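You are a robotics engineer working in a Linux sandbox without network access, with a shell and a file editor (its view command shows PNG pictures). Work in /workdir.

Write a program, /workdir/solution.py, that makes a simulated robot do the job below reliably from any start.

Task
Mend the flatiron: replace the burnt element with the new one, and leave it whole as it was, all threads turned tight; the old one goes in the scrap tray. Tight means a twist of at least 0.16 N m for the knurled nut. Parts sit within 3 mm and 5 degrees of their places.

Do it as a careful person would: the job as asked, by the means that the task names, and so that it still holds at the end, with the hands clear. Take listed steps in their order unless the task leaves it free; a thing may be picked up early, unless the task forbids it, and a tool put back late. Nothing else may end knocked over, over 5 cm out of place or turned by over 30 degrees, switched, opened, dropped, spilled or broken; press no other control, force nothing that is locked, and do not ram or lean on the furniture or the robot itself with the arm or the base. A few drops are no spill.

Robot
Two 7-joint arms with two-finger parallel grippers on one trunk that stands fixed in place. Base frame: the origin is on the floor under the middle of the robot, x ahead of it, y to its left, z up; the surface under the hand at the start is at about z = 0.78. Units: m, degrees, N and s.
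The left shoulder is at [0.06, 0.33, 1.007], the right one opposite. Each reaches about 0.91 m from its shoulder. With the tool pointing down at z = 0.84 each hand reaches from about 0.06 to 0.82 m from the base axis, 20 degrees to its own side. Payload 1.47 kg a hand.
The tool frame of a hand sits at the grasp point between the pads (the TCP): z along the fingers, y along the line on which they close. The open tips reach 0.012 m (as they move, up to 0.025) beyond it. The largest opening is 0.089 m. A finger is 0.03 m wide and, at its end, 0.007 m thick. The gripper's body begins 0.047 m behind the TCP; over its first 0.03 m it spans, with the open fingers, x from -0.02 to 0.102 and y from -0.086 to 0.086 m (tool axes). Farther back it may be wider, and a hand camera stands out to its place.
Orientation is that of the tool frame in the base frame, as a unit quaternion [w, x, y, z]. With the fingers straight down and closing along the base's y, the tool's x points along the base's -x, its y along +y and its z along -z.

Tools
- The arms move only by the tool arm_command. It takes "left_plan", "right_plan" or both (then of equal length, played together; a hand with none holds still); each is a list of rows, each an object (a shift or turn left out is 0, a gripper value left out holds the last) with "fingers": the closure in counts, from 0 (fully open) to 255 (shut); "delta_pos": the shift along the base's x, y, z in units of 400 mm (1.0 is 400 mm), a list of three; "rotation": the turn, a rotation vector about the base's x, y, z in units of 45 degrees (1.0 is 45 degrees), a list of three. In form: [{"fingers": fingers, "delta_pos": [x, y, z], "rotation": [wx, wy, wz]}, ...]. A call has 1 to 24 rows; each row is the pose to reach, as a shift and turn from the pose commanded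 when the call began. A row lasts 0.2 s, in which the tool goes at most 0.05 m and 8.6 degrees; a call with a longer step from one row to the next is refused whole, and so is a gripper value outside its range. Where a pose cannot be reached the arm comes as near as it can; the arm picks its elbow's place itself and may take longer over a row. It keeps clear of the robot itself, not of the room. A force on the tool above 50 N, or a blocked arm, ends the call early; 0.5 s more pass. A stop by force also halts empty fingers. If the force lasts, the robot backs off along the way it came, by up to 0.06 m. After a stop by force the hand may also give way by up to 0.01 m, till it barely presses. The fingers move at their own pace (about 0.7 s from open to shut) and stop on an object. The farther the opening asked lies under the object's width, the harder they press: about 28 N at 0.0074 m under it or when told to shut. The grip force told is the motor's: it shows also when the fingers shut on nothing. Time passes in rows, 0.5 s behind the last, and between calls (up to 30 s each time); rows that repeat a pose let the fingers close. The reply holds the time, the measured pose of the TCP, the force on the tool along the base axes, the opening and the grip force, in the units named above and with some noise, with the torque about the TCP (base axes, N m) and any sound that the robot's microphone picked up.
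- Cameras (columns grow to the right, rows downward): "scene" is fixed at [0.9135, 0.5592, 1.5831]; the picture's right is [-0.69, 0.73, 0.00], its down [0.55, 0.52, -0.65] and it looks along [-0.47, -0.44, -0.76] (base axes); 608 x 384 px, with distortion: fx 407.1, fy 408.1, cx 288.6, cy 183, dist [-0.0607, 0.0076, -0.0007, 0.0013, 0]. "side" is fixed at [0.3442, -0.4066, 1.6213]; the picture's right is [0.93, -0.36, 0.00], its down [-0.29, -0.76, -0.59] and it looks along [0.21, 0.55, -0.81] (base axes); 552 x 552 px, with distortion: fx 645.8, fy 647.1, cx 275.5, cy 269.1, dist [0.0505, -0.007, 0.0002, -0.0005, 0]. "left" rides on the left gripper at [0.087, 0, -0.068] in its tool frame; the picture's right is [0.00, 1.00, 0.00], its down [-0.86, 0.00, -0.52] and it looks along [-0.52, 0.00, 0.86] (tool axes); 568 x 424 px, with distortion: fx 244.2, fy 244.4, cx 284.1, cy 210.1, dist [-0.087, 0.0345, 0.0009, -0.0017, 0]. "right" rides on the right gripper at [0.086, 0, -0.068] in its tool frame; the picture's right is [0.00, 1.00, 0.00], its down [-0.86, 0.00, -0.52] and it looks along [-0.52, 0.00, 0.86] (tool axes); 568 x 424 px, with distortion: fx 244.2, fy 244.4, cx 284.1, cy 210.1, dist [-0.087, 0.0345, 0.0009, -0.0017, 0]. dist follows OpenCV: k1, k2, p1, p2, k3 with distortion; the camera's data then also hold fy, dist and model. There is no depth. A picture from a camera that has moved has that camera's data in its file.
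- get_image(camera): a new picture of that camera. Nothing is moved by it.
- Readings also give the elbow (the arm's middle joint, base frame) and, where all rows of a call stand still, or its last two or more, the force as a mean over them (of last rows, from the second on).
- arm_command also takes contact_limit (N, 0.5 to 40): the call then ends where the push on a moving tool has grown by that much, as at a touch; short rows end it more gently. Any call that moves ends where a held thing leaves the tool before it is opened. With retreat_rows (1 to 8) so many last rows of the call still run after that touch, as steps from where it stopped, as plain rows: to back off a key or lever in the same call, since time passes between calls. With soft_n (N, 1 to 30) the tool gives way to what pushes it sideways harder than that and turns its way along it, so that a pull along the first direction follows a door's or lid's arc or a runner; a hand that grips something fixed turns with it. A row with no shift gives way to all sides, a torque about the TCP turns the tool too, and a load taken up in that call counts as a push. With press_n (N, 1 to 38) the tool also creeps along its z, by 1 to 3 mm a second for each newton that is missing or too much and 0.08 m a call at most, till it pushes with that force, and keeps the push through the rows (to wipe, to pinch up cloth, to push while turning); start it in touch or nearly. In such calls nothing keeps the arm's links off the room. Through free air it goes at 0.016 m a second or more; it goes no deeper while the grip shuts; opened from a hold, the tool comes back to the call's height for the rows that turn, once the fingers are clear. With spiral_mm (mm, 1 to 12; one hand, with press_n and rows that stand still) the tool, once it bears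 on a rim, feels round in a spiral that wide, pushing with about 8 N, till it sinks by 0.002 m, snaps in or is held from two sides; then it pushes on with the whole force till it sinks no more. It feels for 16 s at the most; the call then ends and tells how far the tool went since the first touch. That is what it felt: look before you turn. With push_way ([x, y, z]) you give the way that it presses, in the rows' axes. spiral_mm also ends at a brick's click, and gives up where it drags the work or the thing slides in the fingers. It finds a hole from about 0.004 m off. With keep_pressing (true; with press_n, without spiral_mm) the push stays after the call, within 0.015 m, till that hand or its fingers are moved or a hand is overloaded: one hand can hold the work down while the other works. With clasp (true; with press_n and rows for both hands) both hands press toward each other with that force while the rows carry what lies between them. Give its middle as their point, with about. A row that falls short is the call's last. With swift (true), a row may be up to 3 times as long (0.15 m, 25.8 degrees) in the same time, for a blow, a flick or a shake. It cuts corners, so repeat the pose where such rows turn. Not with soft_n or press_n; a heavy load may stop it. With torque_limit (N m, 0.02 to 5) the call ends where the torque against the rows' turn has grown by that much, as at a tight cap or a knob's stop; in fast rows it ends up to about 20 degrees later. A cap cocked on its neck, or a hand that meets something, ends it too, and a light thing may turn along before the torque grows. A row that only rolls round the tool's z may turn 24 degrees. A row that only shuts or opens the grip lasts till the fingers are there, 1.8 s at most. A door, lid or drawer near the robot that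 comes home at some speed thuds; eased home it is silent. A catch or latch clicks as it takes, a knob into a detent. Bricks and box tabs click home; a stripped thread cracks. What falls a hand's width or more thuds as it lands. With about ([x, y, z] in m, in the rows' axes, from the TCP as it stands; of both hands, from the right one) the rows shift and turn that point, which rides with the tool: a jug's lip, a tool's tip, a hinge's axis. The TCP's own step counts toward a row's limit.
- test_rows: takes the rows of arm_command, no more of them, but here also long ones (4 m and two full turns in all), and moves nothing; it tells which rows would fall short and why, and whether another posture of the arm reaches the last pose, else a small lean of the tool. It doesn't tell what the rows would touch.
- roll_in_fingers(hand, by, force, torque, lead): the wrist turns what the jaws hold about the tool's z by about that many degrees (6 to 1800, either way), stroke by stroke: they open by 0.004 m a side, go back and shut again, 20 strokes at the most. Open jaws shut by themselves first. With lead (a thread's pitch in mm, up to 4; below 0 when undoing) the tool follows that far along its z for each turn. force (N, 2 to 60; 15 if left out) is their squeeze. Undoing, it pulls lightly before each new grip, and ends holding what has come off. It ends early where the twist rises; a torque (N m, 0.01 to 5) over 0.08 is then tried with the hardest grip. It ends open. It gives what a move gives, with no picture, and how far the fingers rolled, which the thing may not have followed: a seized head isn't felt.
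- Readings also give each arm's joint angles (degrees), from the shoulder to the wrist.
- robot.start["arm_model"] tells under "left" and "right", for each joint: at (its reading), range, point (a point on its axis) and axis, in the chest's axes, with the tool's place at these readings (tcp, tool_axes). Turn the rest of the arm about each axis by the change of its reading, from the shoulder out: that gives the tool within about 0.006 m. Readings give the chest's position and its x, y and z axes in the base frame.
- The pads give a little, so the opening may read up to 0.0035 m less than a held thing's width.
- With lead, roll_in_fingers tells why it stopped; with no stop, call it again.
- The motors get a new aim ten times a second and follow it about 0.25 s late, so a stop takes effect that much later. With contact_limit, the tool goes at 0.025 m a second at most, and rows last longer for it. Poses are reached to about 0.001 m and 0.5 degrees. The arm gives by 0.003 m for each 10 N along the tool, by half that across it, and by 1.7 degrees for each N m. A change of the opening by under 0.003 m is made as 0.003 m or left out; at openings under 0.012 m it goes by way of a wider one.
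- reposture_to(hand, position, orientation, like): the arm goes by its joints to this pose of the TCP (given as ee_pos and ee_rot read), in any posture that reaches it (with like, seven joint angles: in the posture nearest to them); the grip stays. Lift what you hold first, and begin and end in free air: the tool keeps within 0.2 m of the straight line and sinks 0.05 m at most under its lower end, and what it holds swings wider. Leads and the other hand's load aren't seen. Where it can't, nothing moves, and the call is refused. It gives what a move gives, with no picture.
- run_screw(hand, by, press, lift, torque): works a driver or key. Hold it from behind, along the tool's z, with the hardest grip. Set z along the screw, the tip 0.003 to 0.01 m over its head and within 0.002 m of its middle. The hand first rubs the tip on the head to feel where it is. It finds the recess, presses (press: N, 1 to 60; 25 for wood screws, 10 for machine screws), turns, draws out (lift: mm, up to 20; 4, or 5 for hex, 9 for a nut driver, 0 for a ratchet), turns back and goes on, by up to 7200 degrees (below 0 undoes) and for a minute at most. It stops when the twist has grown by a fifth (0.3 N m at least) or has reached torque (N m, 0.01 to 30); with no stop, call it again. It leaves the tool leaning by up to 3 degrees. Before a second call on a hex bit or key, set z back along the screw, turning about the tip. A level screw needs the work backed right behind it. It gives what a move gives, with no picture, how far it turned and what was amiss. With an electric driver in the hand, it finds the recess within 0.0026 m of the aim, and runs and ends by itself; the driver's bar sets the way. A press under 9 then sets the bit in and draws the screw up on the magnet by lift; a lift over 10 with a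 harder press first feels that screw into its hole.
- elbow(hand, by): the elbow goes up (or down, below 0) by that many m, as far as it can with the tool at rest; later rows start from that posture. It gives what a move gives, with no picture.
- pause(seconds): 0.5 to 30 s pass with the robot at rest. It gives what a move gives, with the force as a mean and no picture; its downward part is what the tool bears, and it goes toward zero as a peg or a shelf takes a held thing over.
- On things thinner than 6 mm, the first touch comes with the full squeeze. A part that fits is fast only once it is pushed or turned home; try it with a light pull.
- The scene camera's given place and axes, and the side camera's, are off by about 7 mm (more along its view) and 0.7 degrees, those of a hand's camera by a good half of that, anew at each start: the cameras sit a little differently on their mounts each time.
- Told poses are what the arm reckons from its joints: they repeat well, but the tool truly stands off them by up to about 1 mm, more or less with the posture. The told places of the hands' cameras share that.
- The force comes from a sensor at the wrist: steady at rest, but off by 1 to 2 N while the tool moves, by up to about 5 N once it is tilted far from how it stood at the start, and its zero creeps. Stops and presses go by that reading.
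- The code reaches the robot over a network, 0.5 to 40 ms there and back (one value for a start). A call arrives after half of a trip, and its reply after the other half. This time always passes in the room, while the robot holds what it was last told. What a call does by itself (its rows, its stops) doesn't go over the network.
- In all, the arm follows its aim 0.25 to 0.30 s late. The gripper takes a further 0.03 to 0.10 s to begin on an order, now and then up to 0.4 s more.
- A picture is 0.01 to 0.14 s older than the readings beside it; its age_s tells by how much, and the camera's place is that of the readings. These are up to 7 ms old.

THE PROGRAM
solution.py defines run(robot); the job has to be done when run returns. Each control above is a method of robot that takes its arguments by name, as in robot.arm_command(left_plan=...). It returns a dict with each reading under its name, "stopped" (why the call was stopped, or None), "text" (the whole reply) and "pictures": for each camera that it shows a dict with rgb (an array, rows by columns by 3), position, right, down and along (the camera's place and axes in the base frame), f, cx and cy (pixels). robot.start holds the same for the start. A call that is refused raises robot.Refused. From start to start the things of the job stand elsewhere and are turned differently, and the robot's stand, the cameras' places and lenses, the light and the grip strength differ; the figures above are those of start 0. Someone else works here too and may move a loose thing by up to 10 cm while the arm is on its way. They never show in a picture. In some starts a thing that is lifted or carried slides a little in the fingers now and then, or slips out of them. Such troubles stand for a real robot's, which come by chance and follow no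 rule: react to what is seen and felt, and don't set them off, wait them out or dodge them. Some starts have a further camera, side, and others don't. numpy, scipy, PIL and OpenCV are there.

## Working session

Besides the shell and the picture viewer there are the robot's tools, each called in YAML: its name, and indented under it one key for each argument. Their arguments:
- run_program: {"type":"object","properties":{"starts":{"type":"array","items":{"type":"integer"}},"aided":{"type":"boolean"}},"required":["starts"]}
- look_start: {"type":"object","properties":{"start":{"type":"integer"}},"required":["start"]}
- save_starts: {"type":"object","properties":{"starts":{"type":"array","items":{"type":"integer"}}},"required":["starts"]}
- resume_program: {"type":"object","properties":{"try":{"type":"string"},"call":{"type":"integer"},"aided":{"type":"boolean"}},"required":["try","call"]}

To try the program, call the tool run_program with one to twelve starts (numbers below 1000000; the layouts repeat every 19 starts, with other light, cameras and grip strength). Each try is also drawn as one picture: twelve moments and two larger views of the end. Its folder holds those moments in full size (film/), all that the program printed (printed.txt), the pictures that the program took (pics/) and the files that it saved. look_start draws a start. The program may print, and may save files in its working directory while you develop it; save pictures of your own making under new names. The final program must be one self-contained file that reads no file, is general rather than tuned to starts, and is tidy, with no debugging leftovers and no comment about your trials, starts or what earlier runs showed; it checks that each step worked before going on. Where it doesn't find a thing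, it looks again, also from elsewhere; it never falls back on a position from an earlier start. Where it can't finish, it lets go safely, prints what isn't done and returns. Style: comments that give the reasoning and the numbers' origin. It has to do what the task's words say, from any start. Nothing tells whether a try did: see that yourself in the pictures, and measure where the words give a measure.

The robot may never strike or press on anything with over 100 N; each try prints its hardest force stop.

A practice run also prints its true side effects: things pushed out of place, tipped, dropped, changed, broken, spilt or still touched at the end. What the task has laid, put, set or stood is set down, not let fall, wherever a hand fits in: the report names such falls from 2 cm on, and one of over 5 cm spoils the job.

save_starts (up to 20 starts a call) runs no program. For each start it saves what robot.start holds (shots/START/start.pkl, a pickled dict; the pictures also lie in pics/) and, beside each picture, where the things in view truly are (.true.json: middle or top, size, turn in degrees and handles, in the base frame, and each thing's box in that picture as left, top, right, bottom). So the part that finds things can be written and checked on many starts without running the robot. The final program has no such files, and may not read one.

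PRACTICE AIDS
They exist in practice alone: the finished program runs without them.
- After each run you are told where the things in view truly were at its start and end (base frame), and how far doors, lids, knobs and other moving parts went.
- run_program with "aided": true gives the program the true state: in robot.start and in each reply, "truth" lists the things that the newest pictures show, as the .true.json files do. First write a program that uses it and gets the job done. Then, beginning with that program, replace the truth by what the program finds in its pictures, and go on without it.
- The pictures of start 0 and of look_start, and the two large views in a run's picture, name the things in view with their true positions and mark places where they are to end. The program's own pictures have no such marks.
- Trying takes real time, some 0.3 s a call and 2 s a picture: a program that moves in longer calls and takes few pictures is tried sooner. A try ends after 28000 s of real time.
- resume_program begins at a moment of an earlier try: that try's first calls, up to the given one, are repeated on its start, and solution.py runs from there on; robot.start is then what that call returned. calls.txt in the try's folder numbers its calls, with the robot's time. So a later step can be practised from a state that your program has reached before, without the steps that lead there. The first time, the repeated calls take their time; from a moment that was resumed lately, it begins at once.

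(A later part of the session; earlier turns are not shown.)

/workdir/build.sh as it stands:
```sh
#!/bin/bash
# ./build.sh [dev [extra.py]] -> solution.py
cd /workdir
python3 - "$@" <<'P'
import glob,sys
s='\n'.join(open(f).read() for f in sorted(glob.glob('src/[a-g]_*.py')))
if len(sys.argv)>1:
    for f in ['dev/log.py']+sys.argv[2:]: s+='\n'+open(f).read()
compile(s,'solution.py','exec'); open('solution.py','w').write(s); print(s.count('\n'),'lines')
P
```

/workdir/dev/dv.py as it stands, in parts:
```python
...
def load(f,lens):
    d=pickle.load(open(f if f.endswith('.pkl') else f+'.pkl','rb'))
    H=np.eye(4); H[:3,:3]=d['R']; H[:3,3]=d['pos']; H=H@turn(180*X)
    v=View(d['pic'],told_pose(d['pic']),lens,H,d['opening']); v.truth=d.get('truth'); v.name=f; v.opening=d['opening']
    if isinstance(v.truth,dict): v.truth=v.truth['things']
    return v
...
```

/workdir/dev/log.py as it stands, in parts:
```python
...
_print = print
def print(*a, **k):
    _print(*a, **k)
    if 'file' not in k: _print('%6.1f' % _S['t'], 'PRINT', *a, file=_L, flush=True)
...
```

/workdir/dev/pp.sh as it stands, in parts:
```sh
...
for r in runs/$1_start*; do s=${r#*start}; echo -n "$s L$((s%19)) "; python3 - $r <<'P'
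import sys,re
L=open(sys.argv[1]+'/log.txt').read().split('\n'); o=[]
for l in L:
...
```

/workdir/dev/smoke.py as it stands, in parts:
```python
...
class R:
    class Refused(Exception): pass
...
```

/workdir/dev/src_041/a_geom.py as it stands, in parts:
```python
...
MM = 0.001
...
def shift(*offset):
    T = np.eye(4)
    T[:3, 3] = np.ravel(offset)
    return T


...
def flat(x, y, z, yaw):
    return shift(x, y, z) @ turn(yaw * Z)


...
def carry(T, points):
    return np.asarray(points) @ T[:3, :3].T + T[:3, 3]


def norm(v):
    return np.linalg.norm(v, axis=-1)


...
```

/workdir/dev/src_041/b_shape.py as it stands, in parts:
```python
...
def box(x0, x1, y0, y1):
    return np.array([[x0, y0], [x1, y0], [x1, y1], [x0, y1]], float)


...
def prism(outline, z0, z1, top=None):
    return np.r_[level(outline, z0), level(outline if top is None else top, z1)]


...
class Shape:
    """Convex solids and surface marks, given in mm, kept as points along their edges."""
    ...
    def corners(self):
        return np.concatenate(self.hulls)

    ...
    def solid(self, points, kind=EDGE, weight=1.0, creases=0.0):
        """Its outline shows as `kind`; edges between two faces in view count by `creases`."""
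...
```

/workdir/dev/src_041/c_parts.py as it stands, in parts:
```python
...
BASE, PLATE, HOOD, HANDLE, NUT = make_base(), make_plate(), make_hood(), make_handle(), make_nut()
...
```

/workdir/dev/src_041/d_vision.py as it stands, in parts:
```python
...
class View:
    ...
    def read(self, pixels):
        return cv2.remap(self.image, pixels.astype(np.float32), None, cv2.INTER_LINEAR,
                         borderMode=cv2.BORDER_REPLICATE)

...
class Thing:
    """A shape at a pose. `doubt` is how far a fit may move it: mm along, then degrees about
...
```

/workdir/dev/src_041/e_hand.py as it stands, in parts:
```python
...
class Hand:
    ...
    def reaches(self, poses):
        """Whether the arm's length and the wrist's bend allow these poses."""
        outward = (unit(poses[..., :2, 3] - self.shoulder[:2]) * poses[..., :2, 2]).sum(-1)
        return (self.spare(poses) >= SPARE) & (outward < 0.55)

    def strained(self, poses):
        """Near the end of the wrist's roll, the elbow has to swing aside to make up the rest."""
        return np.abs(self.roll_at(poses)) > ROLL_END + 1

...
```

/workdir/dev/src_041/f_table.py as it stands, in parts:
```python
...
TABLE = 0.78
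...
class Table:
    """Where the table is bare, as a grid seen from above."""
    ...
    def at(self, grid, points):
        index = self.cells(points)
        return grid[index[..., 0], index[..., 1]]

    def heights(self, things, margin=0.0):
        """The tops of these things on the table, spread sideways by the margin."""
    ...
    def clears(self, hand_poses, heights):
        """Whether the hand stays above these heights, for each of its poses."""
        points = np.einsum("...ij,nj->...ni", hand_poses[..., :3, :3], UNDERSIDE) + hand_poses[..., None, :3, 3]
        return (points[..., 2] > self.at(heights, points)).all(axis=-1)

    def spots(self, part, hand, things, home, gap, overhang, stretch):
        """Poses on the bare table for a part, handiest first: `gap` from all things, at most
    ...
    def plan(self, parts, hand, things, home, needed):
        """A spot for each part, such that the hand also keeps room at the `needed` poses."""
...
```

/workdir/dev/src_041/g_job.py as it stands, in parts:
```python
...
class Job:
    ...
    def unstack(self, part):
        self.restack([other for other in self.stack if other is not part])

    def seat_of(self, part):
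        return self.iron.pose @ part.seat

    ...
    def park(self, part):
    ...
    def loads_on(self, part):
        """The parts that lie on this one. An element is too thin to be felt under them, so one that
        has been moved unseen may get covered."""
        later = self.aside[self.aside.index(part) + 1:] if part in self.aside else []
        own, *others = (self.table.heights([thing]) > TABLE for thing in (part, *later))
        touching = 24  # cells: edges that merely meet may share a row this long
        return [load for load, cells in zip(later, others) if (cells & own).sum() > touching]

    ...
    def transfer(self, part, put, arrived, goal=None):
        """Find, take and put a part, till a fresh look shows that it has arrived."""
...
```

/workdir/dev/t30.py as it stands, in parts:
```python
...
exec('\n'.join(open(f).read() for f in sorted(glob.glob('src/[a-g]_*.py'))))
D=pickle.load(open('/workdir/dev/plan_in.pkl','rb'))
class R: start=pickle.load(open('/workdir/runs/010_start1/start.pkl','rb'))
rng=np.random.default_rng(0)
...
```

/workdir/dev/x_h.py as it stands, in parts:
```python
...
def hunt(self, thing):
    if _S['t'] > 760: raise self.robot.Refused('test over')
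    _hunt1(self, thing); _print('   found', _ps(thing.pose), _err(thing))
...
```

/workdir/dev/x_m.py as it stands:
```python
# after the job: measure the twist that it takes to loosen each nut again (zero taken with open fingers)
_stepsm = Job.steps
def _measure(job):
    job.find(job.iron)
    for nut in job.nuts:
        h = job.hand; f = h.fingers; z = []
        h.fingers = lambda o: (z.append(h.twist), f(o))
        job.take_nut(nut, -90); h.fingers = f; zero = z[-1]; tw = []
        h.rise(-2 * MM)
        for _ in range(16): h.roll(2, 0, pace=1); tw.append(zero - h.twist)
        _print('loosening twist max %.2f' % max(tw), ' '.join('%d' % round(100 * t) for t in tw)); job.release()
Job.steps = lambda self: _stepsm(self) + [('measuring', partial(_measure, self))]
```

View /workdir/v/s.png

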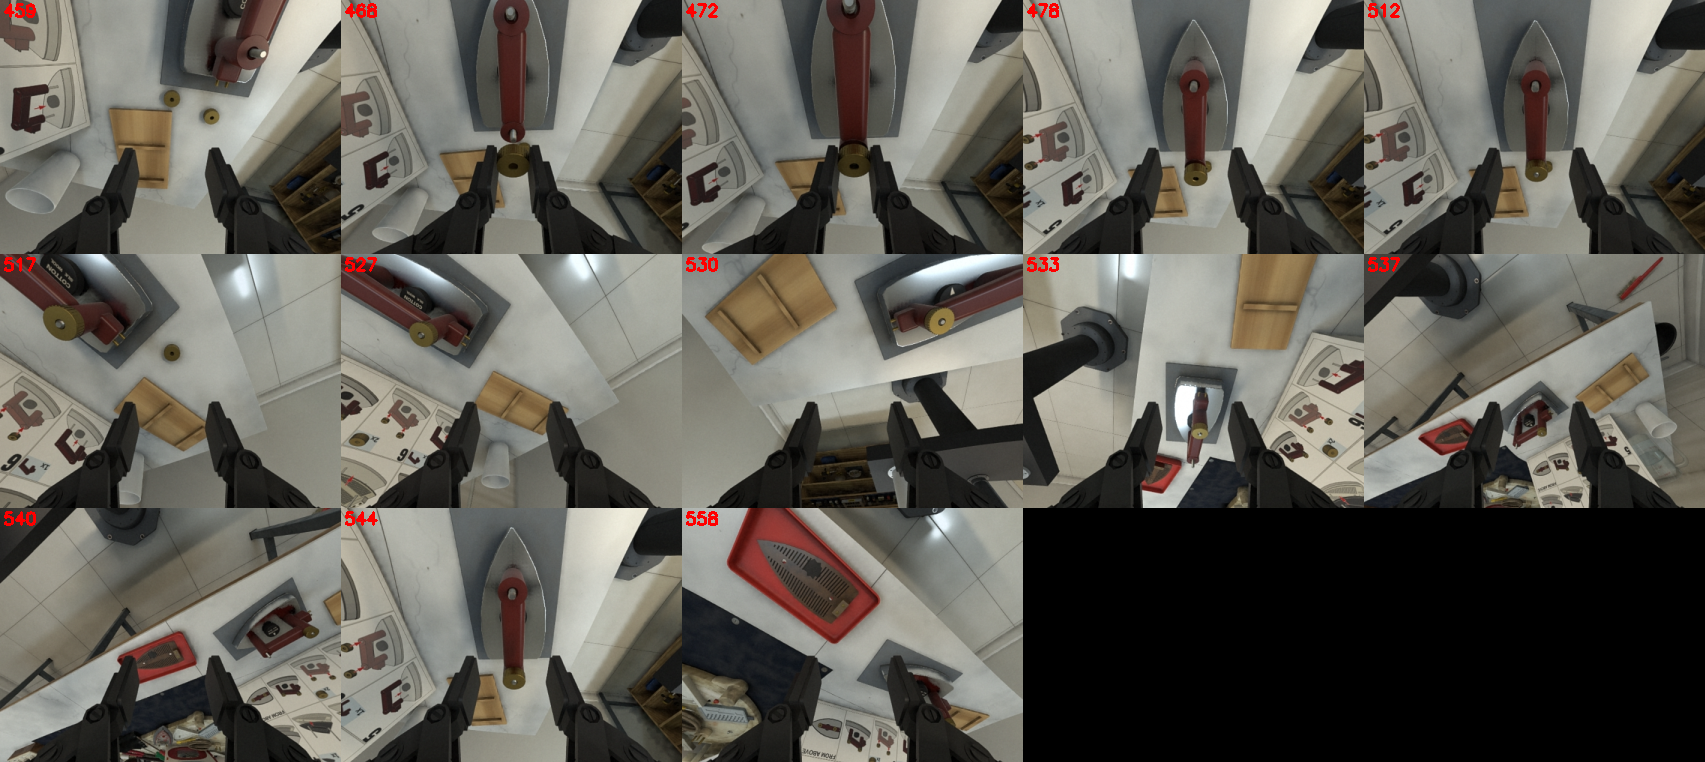

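```bash
cd /workdir && cat > dev/x_u.py <<'P'
# lay the new element flat on the table, then force the plate's spot onto it
def _cover(job):
    tb, new, plate = job.table, job.new, job.plate
    things = [job.mat, job.iron, job.tray, *[p for p in job.aside if p is not new]]
    own = tb.heights([new]) > TABLE
    keep = tb.heights([Thing(Shape('k').solid(prism(box(-125, 25, -45, 45), 0, 5)), new.pose)]) > TABLE
    for pose in tb.spots(plate, job.hand, things, job.iron.pose, 4 * MM, 25 * MM, 1)[::3]:
        cells = tb.heights([Thing(PLATE, pose)]) > TABLE
        if 200 < (cells & own).sum() and not (cells & keep).any():
            plate.spot, job.moved = pose, False; _print('FORCED overlap', (cells & own).sum(), _S['t']); return
    _print('no forced overlap')
def _flat(job):
    st = {'done': False}
    def put(p): job.park(p); st['done'] = True
    job.transfer(job.new, put, lambda p: st['done']); job.plan()
_stepsu = Job.steps
def steps(self):
    s = _stepsu(self)
    return s[:5] + [('flat', partial(_flat, self)), ('cover', partial(_cover, self))] + s[5:]
Job.steps = steps
_unc = Job.uncover
def uncover(self, part):
    loads = self.loads_on(part)
    if loads: _print('UNCOVER', part.shape.name, [l.shape.name for l in loads], _S['t'])
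    r = _unc(self, part)
    if r: _print('  uncovered', _S['t'])
    return r
Job.uncover = uncover
_look = Hand.look
def look(self):
    if _S['t'] > 1130: raise self.robot.Refused('test over')
    return _look(self)
Hand.look = look
_runu = run
def run(robot):
    _runu(robot); raise SystemError('test build')
P
./build.sh dev dev/x_m.py dev/x_u.py
cat > dev/t31.py <<'P'
import glob,pickle
exec('\n'.join(open(f).read() for f in sorted(glob.glob('src/[a-g]_*.py'))))
_S={'t':0}; _print=print; s=open('dev/x_u.py').read(); exec(s[:s.index('def _flat')])
D=pickle.load(open('/workdir/dev/plan_in.pkl','rb'))
class R: start=pickle.load(open('/workdir/runs/010_start1/start.pkl','rb'))
for L in (0,11,12,14,16,18,9):
    d=D[L]; j=Job(R); tb=j.table=Table.__new__(Table); vars(tb).update(d['tb'])
    for k in('mat','tray','new','iron'): getattr(j,k).pose=d[k]
    for p in j.stack: p.pose=j.seat_of(p)
    j.plan()
    for p in j.nuts+j.covers[:2]: j.unstack(p); p.pose=p.spot
    j.held=j.new
    try: j.plan()
    except Trouble: print(L,'no room'); continue
    j.held=None; j.new.pose=j.new.spot; print(L,end=' '); _cover(j)
P
timeout 70 python3 dev/t31.py
```

```text
1841 lines
```

```bash
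cd /workdir && python3 - <<'P'
s=open('dev/x_u.py').read()
s=s.replace("        cells = tb.heights([Thing(PLATE, pose)]) > TABLE\n","        if not 0.03 < norm(pose[:2, 3] - carry(new.pose, [0.08, 0, 0])[:2]) < 0.075: continue\n        cells = tb.heights([Thing(PLATE, pose)]) > TABLE\n").replace("[::3]:","[::7]:")
open('dev/x_u.py','w').write(s)
s=open('dev/t31.py').read().replace("for L in (0,11,12,14,16,18,9):","import sys\nfor L in map(int,sys.argv[1:]):"); open('dev/t31.py','w').write(s)
P
./build.sh dev dev/x_m.py dev/x_u.py; (timeout 40 python3 -u dev/t31.py 0 11 12 4 > v/a.txt 2>&1 &); timeout 40 python3 -u dev/t31.py 14 16 18 9; cat v/a.txt
```

```text
1842 lines
14 no forced overlap
16 no forced overlap
0 no forced overlap
11 no forced overlap
```

```bash
cd /workdir && python3 - <<'P'
s=open('dev/x_u.py').read()
a=s.index("    for pose in tb.spots("); b=s.index("    _print('no forced overlap')")
s=s[:a]+'''    H = tb.heights(things, 8 * MM); busy = (tb.heights(things, 4 * MM) > TABLE) | ~tb.bare | keep
    rng = np.random.default_rng(0); pts = plate.shape.corners[plate.shape.corners[:, 2] < 1 * MM]; pts = np.r_[pts, pts * 0.6, pts * 0.2]
    for _ in range(30000):
        pose = new.pose @ flat(rng.uniform(0.03, 0.2), rng.uniform(-0.12, 0.12), 0, rng.uniform(0, 360)); c = carry(pose, pts)
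        if tb.at(busy, c).any() or tb.at(own, c).sum() < 3 or pose[0, 3] < tb.front + 0.04 or pose[1, 3] > tb.left - 0.04: continue
        g = pose @ plate.usual
        if job.hand.strained(g) or not job.hand.reaches(shift(0, 0, 0.1) @ g) or not tb.clears(g, H): continue
        cells = tb.heights([Thing(PLATE, pose)]) > TABLE
        if 150 < (cells & own).sum():
            plate.spot, job.moved = pose, False; _print('FORCED overlap', (cells & own).sum(), _S['t']); return
'''+s[b:]
open('dev/x_u.py','w').write(s)
P
./build.sh dev dev/x_m.py dev/x_u.py; (timeout 25 python3 -u dev/t31.py 0 11 12 4 > v/a.txt 2>&1 &); timeout 25 python3 -u dev/t31.py 14 16 18 9; cat v/a.txt
```

```text
1847 lines
14 FORCED overlap 500 0
0 
```

run_program:
  starts: [3092,3111,3089,3096]
  aided: true

```text
start 3092: the program crashed; ended at 6 s after 3 calls; force stops 0; side effects: none; picture: runs/042_start3092/film.png
truly, at the start (base frame, m): flatiron base middle [0.572, 0.194, 0.843], turned -93.0 degrees; new element middle [0.567, 0.517, 0.798], turned -154.0 degrees; chrome hood middle [0.572, 0.194, 0.812], turned -93.0 degrees; red flatiron handle middle [0.573, 0.213, 0.853], turned -93.0 degrees; knurled nut middle [0.575, 0.253, 0.894], turned -93.0 degrees; knurled nut middle [0.57, 0.153, 0.894], turned -93.0 degrees; scrap top [0.579, -0.135, 0.784], turned -92.0 degrees; scrap tray middle [0.579, -0.135, 0.791], turned -92.0 degrees; grey silicone mat middle [0.572, 0.194, 0.782], turned -93.0 degrees; element rest middle [0.66, 0.452, 0.788], turned -89.0 degrees
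truly, at the end (base frame, m): flatiron base middle [0.572, 0.194, 0.843], turned -93.0 degrees; new element middle [0.567, 0.517, 0.798], turned -154.0 degrees; chrome hood middle [0.572, 0.194, 0.812], turned -93.0 degrees; red flatiron handle middle [0.573, 0.213, 0.853], turned -93.0 degrees; knurled nut middle [0.575, 0.253, 0.894], turned -93.0 degrees; knurled nut middle [0.57, 0.153, 0.894], turned -93.0 degrees; scrap top [0.579, -0.135, 0.784], turned -92.0 degrees; element rest middle [0.66, 0.452, 0.788], turned -89.0 degrees; grey silicone mat middle [0.572, 0.194, 0.782], turned -93.0 degrees
                    ~~~~~^^^^^^
  [Previous line repeated 985 more times]
  File "solution.py", line 1743, in look
    class Spy:
        pause = staticmethod(robot.pause)
        def get_image(_, **k): got.append(robot.get_image(**k)); return got[0]
RecursionError: maximum recursion depth exceeded

end t 5.8 pictures 0
Traceback (most recent call last):
  File "solution.py", line 1847, in run
    _runu(robot); raise SystemError('test build')
                  ^^^^^^^^^^^^^^^^^^^^^^^^^^^^^^^
SystemError: test build

start 3111: the program crashed; ended at 11 s after 3 calls; force stops 0; side effects: none; picture: runs/042_start3111/film.png
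truly, at the start (base frame, m): flatiron base middle [0.572, 0.194, 0.843], turned -93.0 degrees; new element middle [0.567, 0.517, 0.798], turned -154.0 degrees; chrome hood middle [0.572, 0.194, 0.812], turned -93.0 degrees; red flatiron handle middle [0.573, 0.213, 0.853], turned -93.0 degrees; knurled nut middle [0.575, 0.253, 0.894], turned -93.0 degrees; knurled nut middle [0.57, 0.153, 0.894], turned -93.0 degrees; scrap top [0.579, -0.135, 0.784], turned -92.0 degrees; grey silicone mat middle [0.572, 0.194, 0.782], turned -93.0 degrees
truly, at the end (base frame, m): flatiron base middle [0.572, 0.194, 0.843], turned -93.0 degrees; new element middle [0.567, 0.517, 0.798], turned -154.0 degrees; chrome hood middle [0.572, 0.194, 0.812], turned -93.0 degrees; red flatiron handle middle [0.573, 0.213, 0.853], turned -93.0 degrees; knurled nut middle [0.575, 0.253, 0.894], turned -93.0 degrees; knurled nut middle [0.57, 0.153, 0.894], turned -93.0 degrees; scrap top [0.579, -0.135, 0.784], turned -92.0 degrees; element rest middle [0.66, 0.452, 0.788], turned -89.0 degrees; grey silicone mat middle [0.572, 0.194, 0.782], turned -93.0 degrees
                    ~~~~~^^^^^^
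  [Previous line repeated 985 more times]
  File "solution.py", line 1743, in look
    class Spy:
        pause = staticmethod(robot.pause)
        def get_image(_, **k): got.append(robot.get_image(**k)); return got[0]
RecursionError: maximum recursion depth exceeded

end t 11.2 pictures 0
Traceback (most recent call last):
  File "solution.py", line 1847, in run
    _runu(robot); raise SystemError('test build')
                  ^^^^^^^^^^^^^^^^^^^^^^^^^^^^^^^
SystemError: test build

start 3089: the program crashed; ended at 11 s after 3 calls; force stops 0; side effects: none; picture: runs/042_start3089/film.png
truly, at the start (base frame, m): flatiron base middle [0.523, 0.102, 0.843], turned -93.0 degrees; new element middle [0.619, 0.405, 0.802], turned -171.0 degrees; chrome hood middle [0.523, 0.102, 0.812], turned -93.0 degrees; red flatiron handle middle [0.525, 0.121, 0.853], turned -93.0 degrees; knurled nut middle [0.527, 0.161, 0.894], turned -93.0 degrees; knurled nut middle [0.521, 0.062, 0.894], turned -93.0 degrees; scrap top [0.59, -0.216, 0.784], turned -80.0 degrees; grey silicone mat middle [0.523, 0.102, 0.782], turned -93.0 degrees; scrap tray middle [0.59, -0.216, 0.791], turned -80.0 degrees
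truly, at the end (base frame, m): flatiron base middle [0.523, 0.102, 0.843], turned -93.0 degrees; new element middle [0.619, 0.405, 0.802], turned -171.0 degrees; chrome hood middle [0.523, 0.102, 0.812], turned -93.0 degrees; red flatiron handle middle [0.525, 0.121, 0.853], turned -93.0 degrees; knurled nut middle [0.527, 0.161, 0.894], turned -93.0 degrees; knurled nut middle [0.521, 0.062, 0.894], turned -93.0 degrees; scrap top [0.59, -0.216, 0.784], turned -80.0 degrees; element rest middle [0.628, 0.362, 0.788], turned -80.0 degrees; plastic cup middle [0.78, 0.47, 0.83], turned -90.0 degrees
                    ~~~~~^^^^^^
  [Previous line repeated 985 more times]
  File "solution.py", line 1743, in look
    class Spy:
        pause = staticmethod(robot.pause)
        def get_image(_, **k): got.append(robot.get_image(**k)); return got[0]
RecursionError: maximum recursion depth exceeded

end t 11.0 pictures 0
Traceback (most recent call last):
  File "solution.py", line 1847, in run
    _runu(robot); raise SystemError('test build')
                  ^^^^^^^^^^^^^^^^^^^^^^^^^^^^^^^
SystemError: test build

start 3096: the program crashed; ended at 11 s after 3 calls; force stops 0; side effects: none; picture: runs/042_start3096/film.png
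truly, at the start (base frame, m): flatiron base middle [0.603, 0.23, 0.843], turned -103.0 degrees; new element middle [0.631, 0.565, 0.804], turned 112.0 degrees; chrome hood middle [0.603, 0.23, 0.812], turned -103.0 degrees; red flatiron handle middle [0.607, 0.248, 0.853], turned -103.0 degrees; knurled nut middle [0.616, 0.288, 0.894], turned -103.0 degrees; knurled nut middle [0.593, 0.19, 0.894], turned -103.0 degrees; scrap top [0.63, -0.077, 0.784], turned -92.0 degrees; grey silicone mat middle [0.603, 0.23, 0.782], turned -103.0 degrees
truly, at the end (base frame, m): flatiron base middle [0.603, 0.23, 0.843], turned -103.0 degrees; new element middle [0.631, 0.565, 0.804], turned 112.0 degrees; chrome hood middle [0.603, 0.23, 0.812], turned -103.0 degrees; red flatiron handle middle [0.607, 0.248, 0.853], turned -103.0 degrees; knurled nut middle [0.616, 0.288, 0.894], turned -103.0 degrees; knurled nut middle [0.593, 0.19, 0.894], turned -103.0 degrees; scrap top [0.63, -0.077, 0.784], turned -92.0 degrees; element rest middle [0.66, 0.515, 0.788], turned -71.0 degrees; grey silicone mat middle [0.603, 0.23, 0.782], turned -103.0 degrees
                    ~~~~~^^^^^^
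  [Previous line repeated 985 more times]
  File "solution.py", line 1743, in look
    class Spy:
        pause = staticmethod(robot.pause)
        def get_image(_, **k): got.append(robot.get_image(**k)); return got[0]
RecursionError: maximum recursion depth exceeded

end t 11.4 pictures 0
Traceback (most recent call last):
  File "solution.py", line 1847, in run
    _runu(robot); raise SystemError('test build')
                  ^^^^^^^^^^^^^^^^^^^^^^^^^^^^^^^
SystemError: test build
```

```bash
cd /workdir && ./build.sh && cmp solution.py dev/solution_041.py && cmp solution.py runs/041_start2093/solution.py && echo "final build restored"
```

```text
1711 lines
final build restored
```

```bash
cd /workdir && sed -i 's/\b_look\b/_look_u/g' dev/x_u.py && grep -ohE "^(def )?_[a-zA-Z_0-9]+" dev/log.py dev/x_m.py dev/x_u.py | sed 's/def //' | sort | uniq -d; ./build.sh dev dev/x_m.py dev/x_u.py
```

```text
_wrap
1847 lines
```

run_program:
  starts: [3092,3111,3089,3096]
  aided: true

```text
start 3092: the program crashed; ended at 1101 s after 572 calls; force stops 0; side effects: none; picture: runs/043_start3092/film.png
truly, at the start (base frame, m): flatiron base middle [0.572, 0.194, 0.843], turned -93.0 degrees; new element middle [0.567, 0.517, 0.798], turned -154.0 degrees; chrome hood middle [0.572, 0.194, 0.812], turned -93.0 degrees; red flatiron handle middle [0.573, 0.213, 0.853], turned -93.0 degrees; knurled nut middle [0.575, 0.253, 0.894], turned -93.0 degrees; knurled nut middle [0.57, 0.153, 0.894], turned -93.0 degrees; scrap top [0.579, -0.135, 0.784], turned -92.0 degrees; scrap tray middle [0.579, -0.135, 0.791], turned -92.0 degrees; grey silicone mat middle [0.572, 0.194, 0.782], turned -93.0 degrees; element rest middle [0.66, 0.452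, 0.788], turned -89.0 degrees
truly, at the end (base frame, m): flatiron base middle [0.572, 0.195, 0.843], turned -93.0 degrees; new element middle [0.572, 0.195, 0.8], turned -93.0 degrees; chrome hood middle [0.572, 0.194, 0.812], turned -93.0 degrees; red flatiron handle middle [0.574, 0.214, 0.853], turned -93.0 degrees; knurled nut middle [0.575, 0.254, 0.894], turned 106.0 degrees; knurled nut middle [0.57, 0.154, 0.894], turned 101.0 degrees; burnt element middle [0.58, -0.145, 0.792], turned -92.0 degrees; scrap top [0.579, -0.135, 0.784], turned -92.0 degrees; grey silicone mat middle [0.572, 0.194, 0.782], turned -93.0 degrees; element rest middle [0.66, 0.452, 0.788], turned -89.0 degrees
truly, parts that move: large fibre router front antenna turns from 4 (shut) to 95 (open) degrees: 4.4 at the start, 4.4 to 4.4 on the way, 4.4 at the end
FORCED overlap 504 416.3
UNCOVER new element ['pressure plate'] 547.4
  uncovered 613.4
loosening twist max 0.28 28 23 24 19 15 15 11 13 13 11 8 9 8 5 4 3
loosening twist max 0.34 18 16 12 10 8 5 0 11 21 30 34 20 20 17 21 18
The flatiron is mended, and the burnt element is in the scrap tray.
end t 1101.1 pictures 73
Traceback (most recent call last):
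  File "solution.py", line 1847, in run
    _runu(robot); raise SystemError('test build')
                  ^^^^^^^^^^^^^^^^^^^^^^^^^^^^^^^
SystemError: test build

start 3111: the program crashed; ended at 1105 s after 551 calls; force stops 0; side effects: none; picture: runs/043_start3111/film.png
truly, at the start (base frame, m): flatiron base middle [0.572, 0.194, 0.843], turned -93.0 degrees; new element middle [0.567, 0.517, 0.798], turned -154.0 degrees; chrome hood middle [0.572, 0.194, 0.812], turned -93.0 degrees; red flatiron handle middle [0.573, 0.213, 0.853], turned -93.0 degrees; knurled nut middle [0.575, 0.253, 0.894], turned -93.0 degrees; knurled nut middle [0.57, 0.153, 0.894], turned -93.0 degrees; scrap top [0.579, -0.135, 0.784], turned -92.0 degrees; grey silicone mat middle [0.572, 0.194, 0.782], turned -93.0 degrees
truly, at the end (base frame, m): flatiron base middle [0.572, 0.194, 0.843], turned -93.0 degrees; new element middle [0.572, 0.195, 0.8], turned -93.0 degrees; chrome hood middle [0.572, 0.194, 0.812], turned -93.0 degrees; red flatiron handle middle [0.574, 0.214, 0.853], turned -93.0 degrees; knurled nut middle [0.576, 0.254, 0.894], turned 109.0 degrees; knurled nut middle [0.57, 0.154, 0.894], turned 101.0 degrees; burnt element middle [0.58, -0.144, 0.792], turned -92.0 degrees; scrap top [0.579, -0.135, 0.784], turned -92.0 degrees; grey silicone mat middle [0.572, 0.194, 0.782], turned -93.0 degrees; element rest middle [0.66, 0.452, 0.788], turned -89.0 degrees
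truly, parts that move: large fibre router front antenna turns from 4 (shut) to 95 (open) degrees: 4.4 at the start, 4.4 to 4.4 on the way, 4.4 at the end
FORCED overlap 475 430.2
UNCOVER new element ['pressure plate'] 560.3
  uncovered 633.2
loosening twist max 0.27 27 26 25 17 16 18 16 15 14 11 9 9 9 7 6 5
loosening twist max 0.30 14 13 13 10 5 1 -1 15 25 29 30 26 18 17 18 16
The flatiron is mended, and the burnt element is in the scrap tray.
end t 1104.8 pictures 69
Traceback (most recent call last):
  File "solution.py", line 1847, in run
    _runu(robot); raise SystemError('test build')
                  ^^^^^^^^^^^^^^^^^^^^^^^^^^^^^^^
SystemError: test build

start 3089: the program crashed; ended at 1070 s after 539 calls; force stops 0; side effects: none; picture: runs/043_start3089/film.png
truly, at the start (base frame, m): flatiron base middle [0.523, 0.102, 0.843], turned -93.0 degrees; new element middle [0.619, 0.405, 0.802], turned -171.0 degrees; chrome hood middle [0.523, 0.102, 0.812], turned -93.0 degrees; red flatiron handle middle [0.525, 0.121, 0.853], turned -93.0 degrees; knurled nut middle [0.527, 0.161, 0.894], turned -93.0 degrees; knurled nut middle [0.521, 0.062, 0.894], turned -93.0 degrees; scrap top [0.59, -0.216, 0.784], turned -80.0 degrees; grey silicone mat middle [0.523, 0.102, 0.782], turned -93.0 degrees; scrap tray middle [0.59, -0.216, 0.791], turned -80.0 degrees
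truly, at the end (base frame, m): flatiron base middle [0.525, 0.102, 0.843], turned -93.0 degrees; new element middle [0.525, 0.103, 0.8], turned -93.0 degrees; chrome hood middle [0.525, 0.102, 0.812], turned -93.0 degrees; red flatiron handle middle [0.526, 0.122, 0.853], turned -93.0 degrees; knurled nut middle [0.527, 0.162, 0.894], turned 101.0 degrees; knurled nut middle [0.523, 0.062, 0.894], turned 126.0 degrees; burnt element middle [0.593, -0.23, 0.792], turned -80.0 degrees; scrap top [0.59, -0.216, 0.784], turned -80.0 degrees; element rest middle [0.628, 0.362, 0.788], turned -80.0 degrees; grey silicone mat middle [0.524, 0.102, 0.782], turned -93.0 degrees
truly, parts that move: bit case lid turns from 0 (shut) to 165 (open) degrees: -0 at the start, -0 to -0 on the way, -0 at the end
handle: it slipped out of the fingers
no forced overlap
loosening twist max 0.25 16 16 11 13 10 6 2 11 18 25 21 22 18 16 15 14
loosening twist max 0.32 32 29 23 18 18 15 14 15 11 12 10 11 8 8 5 7
The flatiron is mended, and the burnt element is in the scrap tray.
end t 1069.6 pictures 67
Traceback (most recent call last):
  File "solution.py", line 1847, in run
    _runu(robot); raise SystemError('test build')
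                  ^^^^^^^^^^^^^^^^^^^^^^^^^^^^^^^
SystemError: test build

start 3096: the program crashed; ended at 840 s after 340 calls; force stops 0; side effects: none; picture: runs/043_start3096/film.png
truly, at the start (base frame, m): flatiron base middle [0.603, 0.23, 0.843], turned -103.0 degrees; new element middle [0.631, 0.565, 0.804], turned 112.0 degrees; chrome hood middle [0.603, 0.23, 0.812], turned -103.0 degrees; red flatiron handle middle [0.607, 0.248, 0.853], turned -103.0 degrees; knurled nut middle [0.616, 0.288, 0.894], turned -103.0 degrees; knurled nut middle [0.593, 0.19, 0.894], turned -103.0 degrees; scrap top [0.63, -0.077, 0.784], turned -92.0 degrees; grey silicone mat middle [0.603, 0.23, 0.782], turned -103.0 degrees
truly, at the end (base frame, m): flatiron base middle [0.603, 0.23, 0.843], turned -103.0 degrees; new element middle [0.6, 0.58, 0.805], turned -41.0 degrees; pressure plate middle [0.678, 0.544, 0.807], turned -100.0 degrees; chrome hood middle [0.523, 0.425, 0.8], turned -100.0 degrees; red flatiron handle middle [0.714, 0.204, 0.815], turned -100.0 degrees; knurled nut middle [0.682, 0.374, 0.786], turned 92.0 degrees; knurled nut middle [0.689, 0.097, 0.786], turned 96.0 degrees; burnt element middle [0.603, 0.231, 0.8], turned -103.0 degrees; scrap top [0.63, -0.077, 0.784], turned -92.0 degrees; grey silicone mat middle [0.603, 0.23, 0.782], turned -103.0 degrees; element rest middle [0.66, 0.515, 0.788], turned -71.0 degrees
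truly, parts that move: large fibre router front antenna turns from 4 (shut) to 95 (open) degrees: 4.4 at the start, 4.4 to 4.4 on the way, 4.4 at the end; bit case lid turns from 0 (shut) to 165 (open) degrees: -0 at the start, -0 to -0 on the way, -0 at the end
FORCED overlap 233 457.1
pressure plate: the fingers did not get round it
pressure plate: the fingers did not get round it
pressure plate: the fingers did not get round it
pressure plate: the fingers did not get round it
pressure plate: the fingers did not get round it
Stopped: the pressure plate could not be put in its place. Not done: taking off the pressure plate, scrapping the burnt element, fitting the new element, fitting the pressure plate, fitting the hood, fitting the handle, screwing a nut on, screwing a nut on, measuring.
end t 840.2 pictures 48
Traceback (most recent call last):
  File "solution.py", line 1847, in run
    _runu(robot); raise SystemError('test build')
                  ^^^^^^^^^^^^^^^^^^^^^^^^^^^^^^^
SystemError: test build
```

```bash
cd /workdir && ./build.sh && cmp solution.py dev/solution_041.py && cmp solution.py runs/041_start2093/solution.py && echo "final build restored"
```

```text
1711 lines
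final build restored
```

```bash
cd /workdir && cmp solution.py runs/041_start2088/solution.py && echo same-as-tested && python3 -c "import ast;ast.parse(open('solution.py').read());print('parses')" && grep -nE "open\(|pickle|truth|imwrite|SystemError|_log|TODO" solution.py; grep -n "print(" solution.py
```

```text
same-as-tested
parses
1543:                print(f"{part.shape.name}: {trouble}")
1643:                print(f"nut: {trouble}")
1707:        print("The flatiron is mended, and the burnt element is in the scrap tray.")
1709:        print(f"Stopped: {trouble}. Not done: {', '.join(name for name, _ in steps)}.")
```

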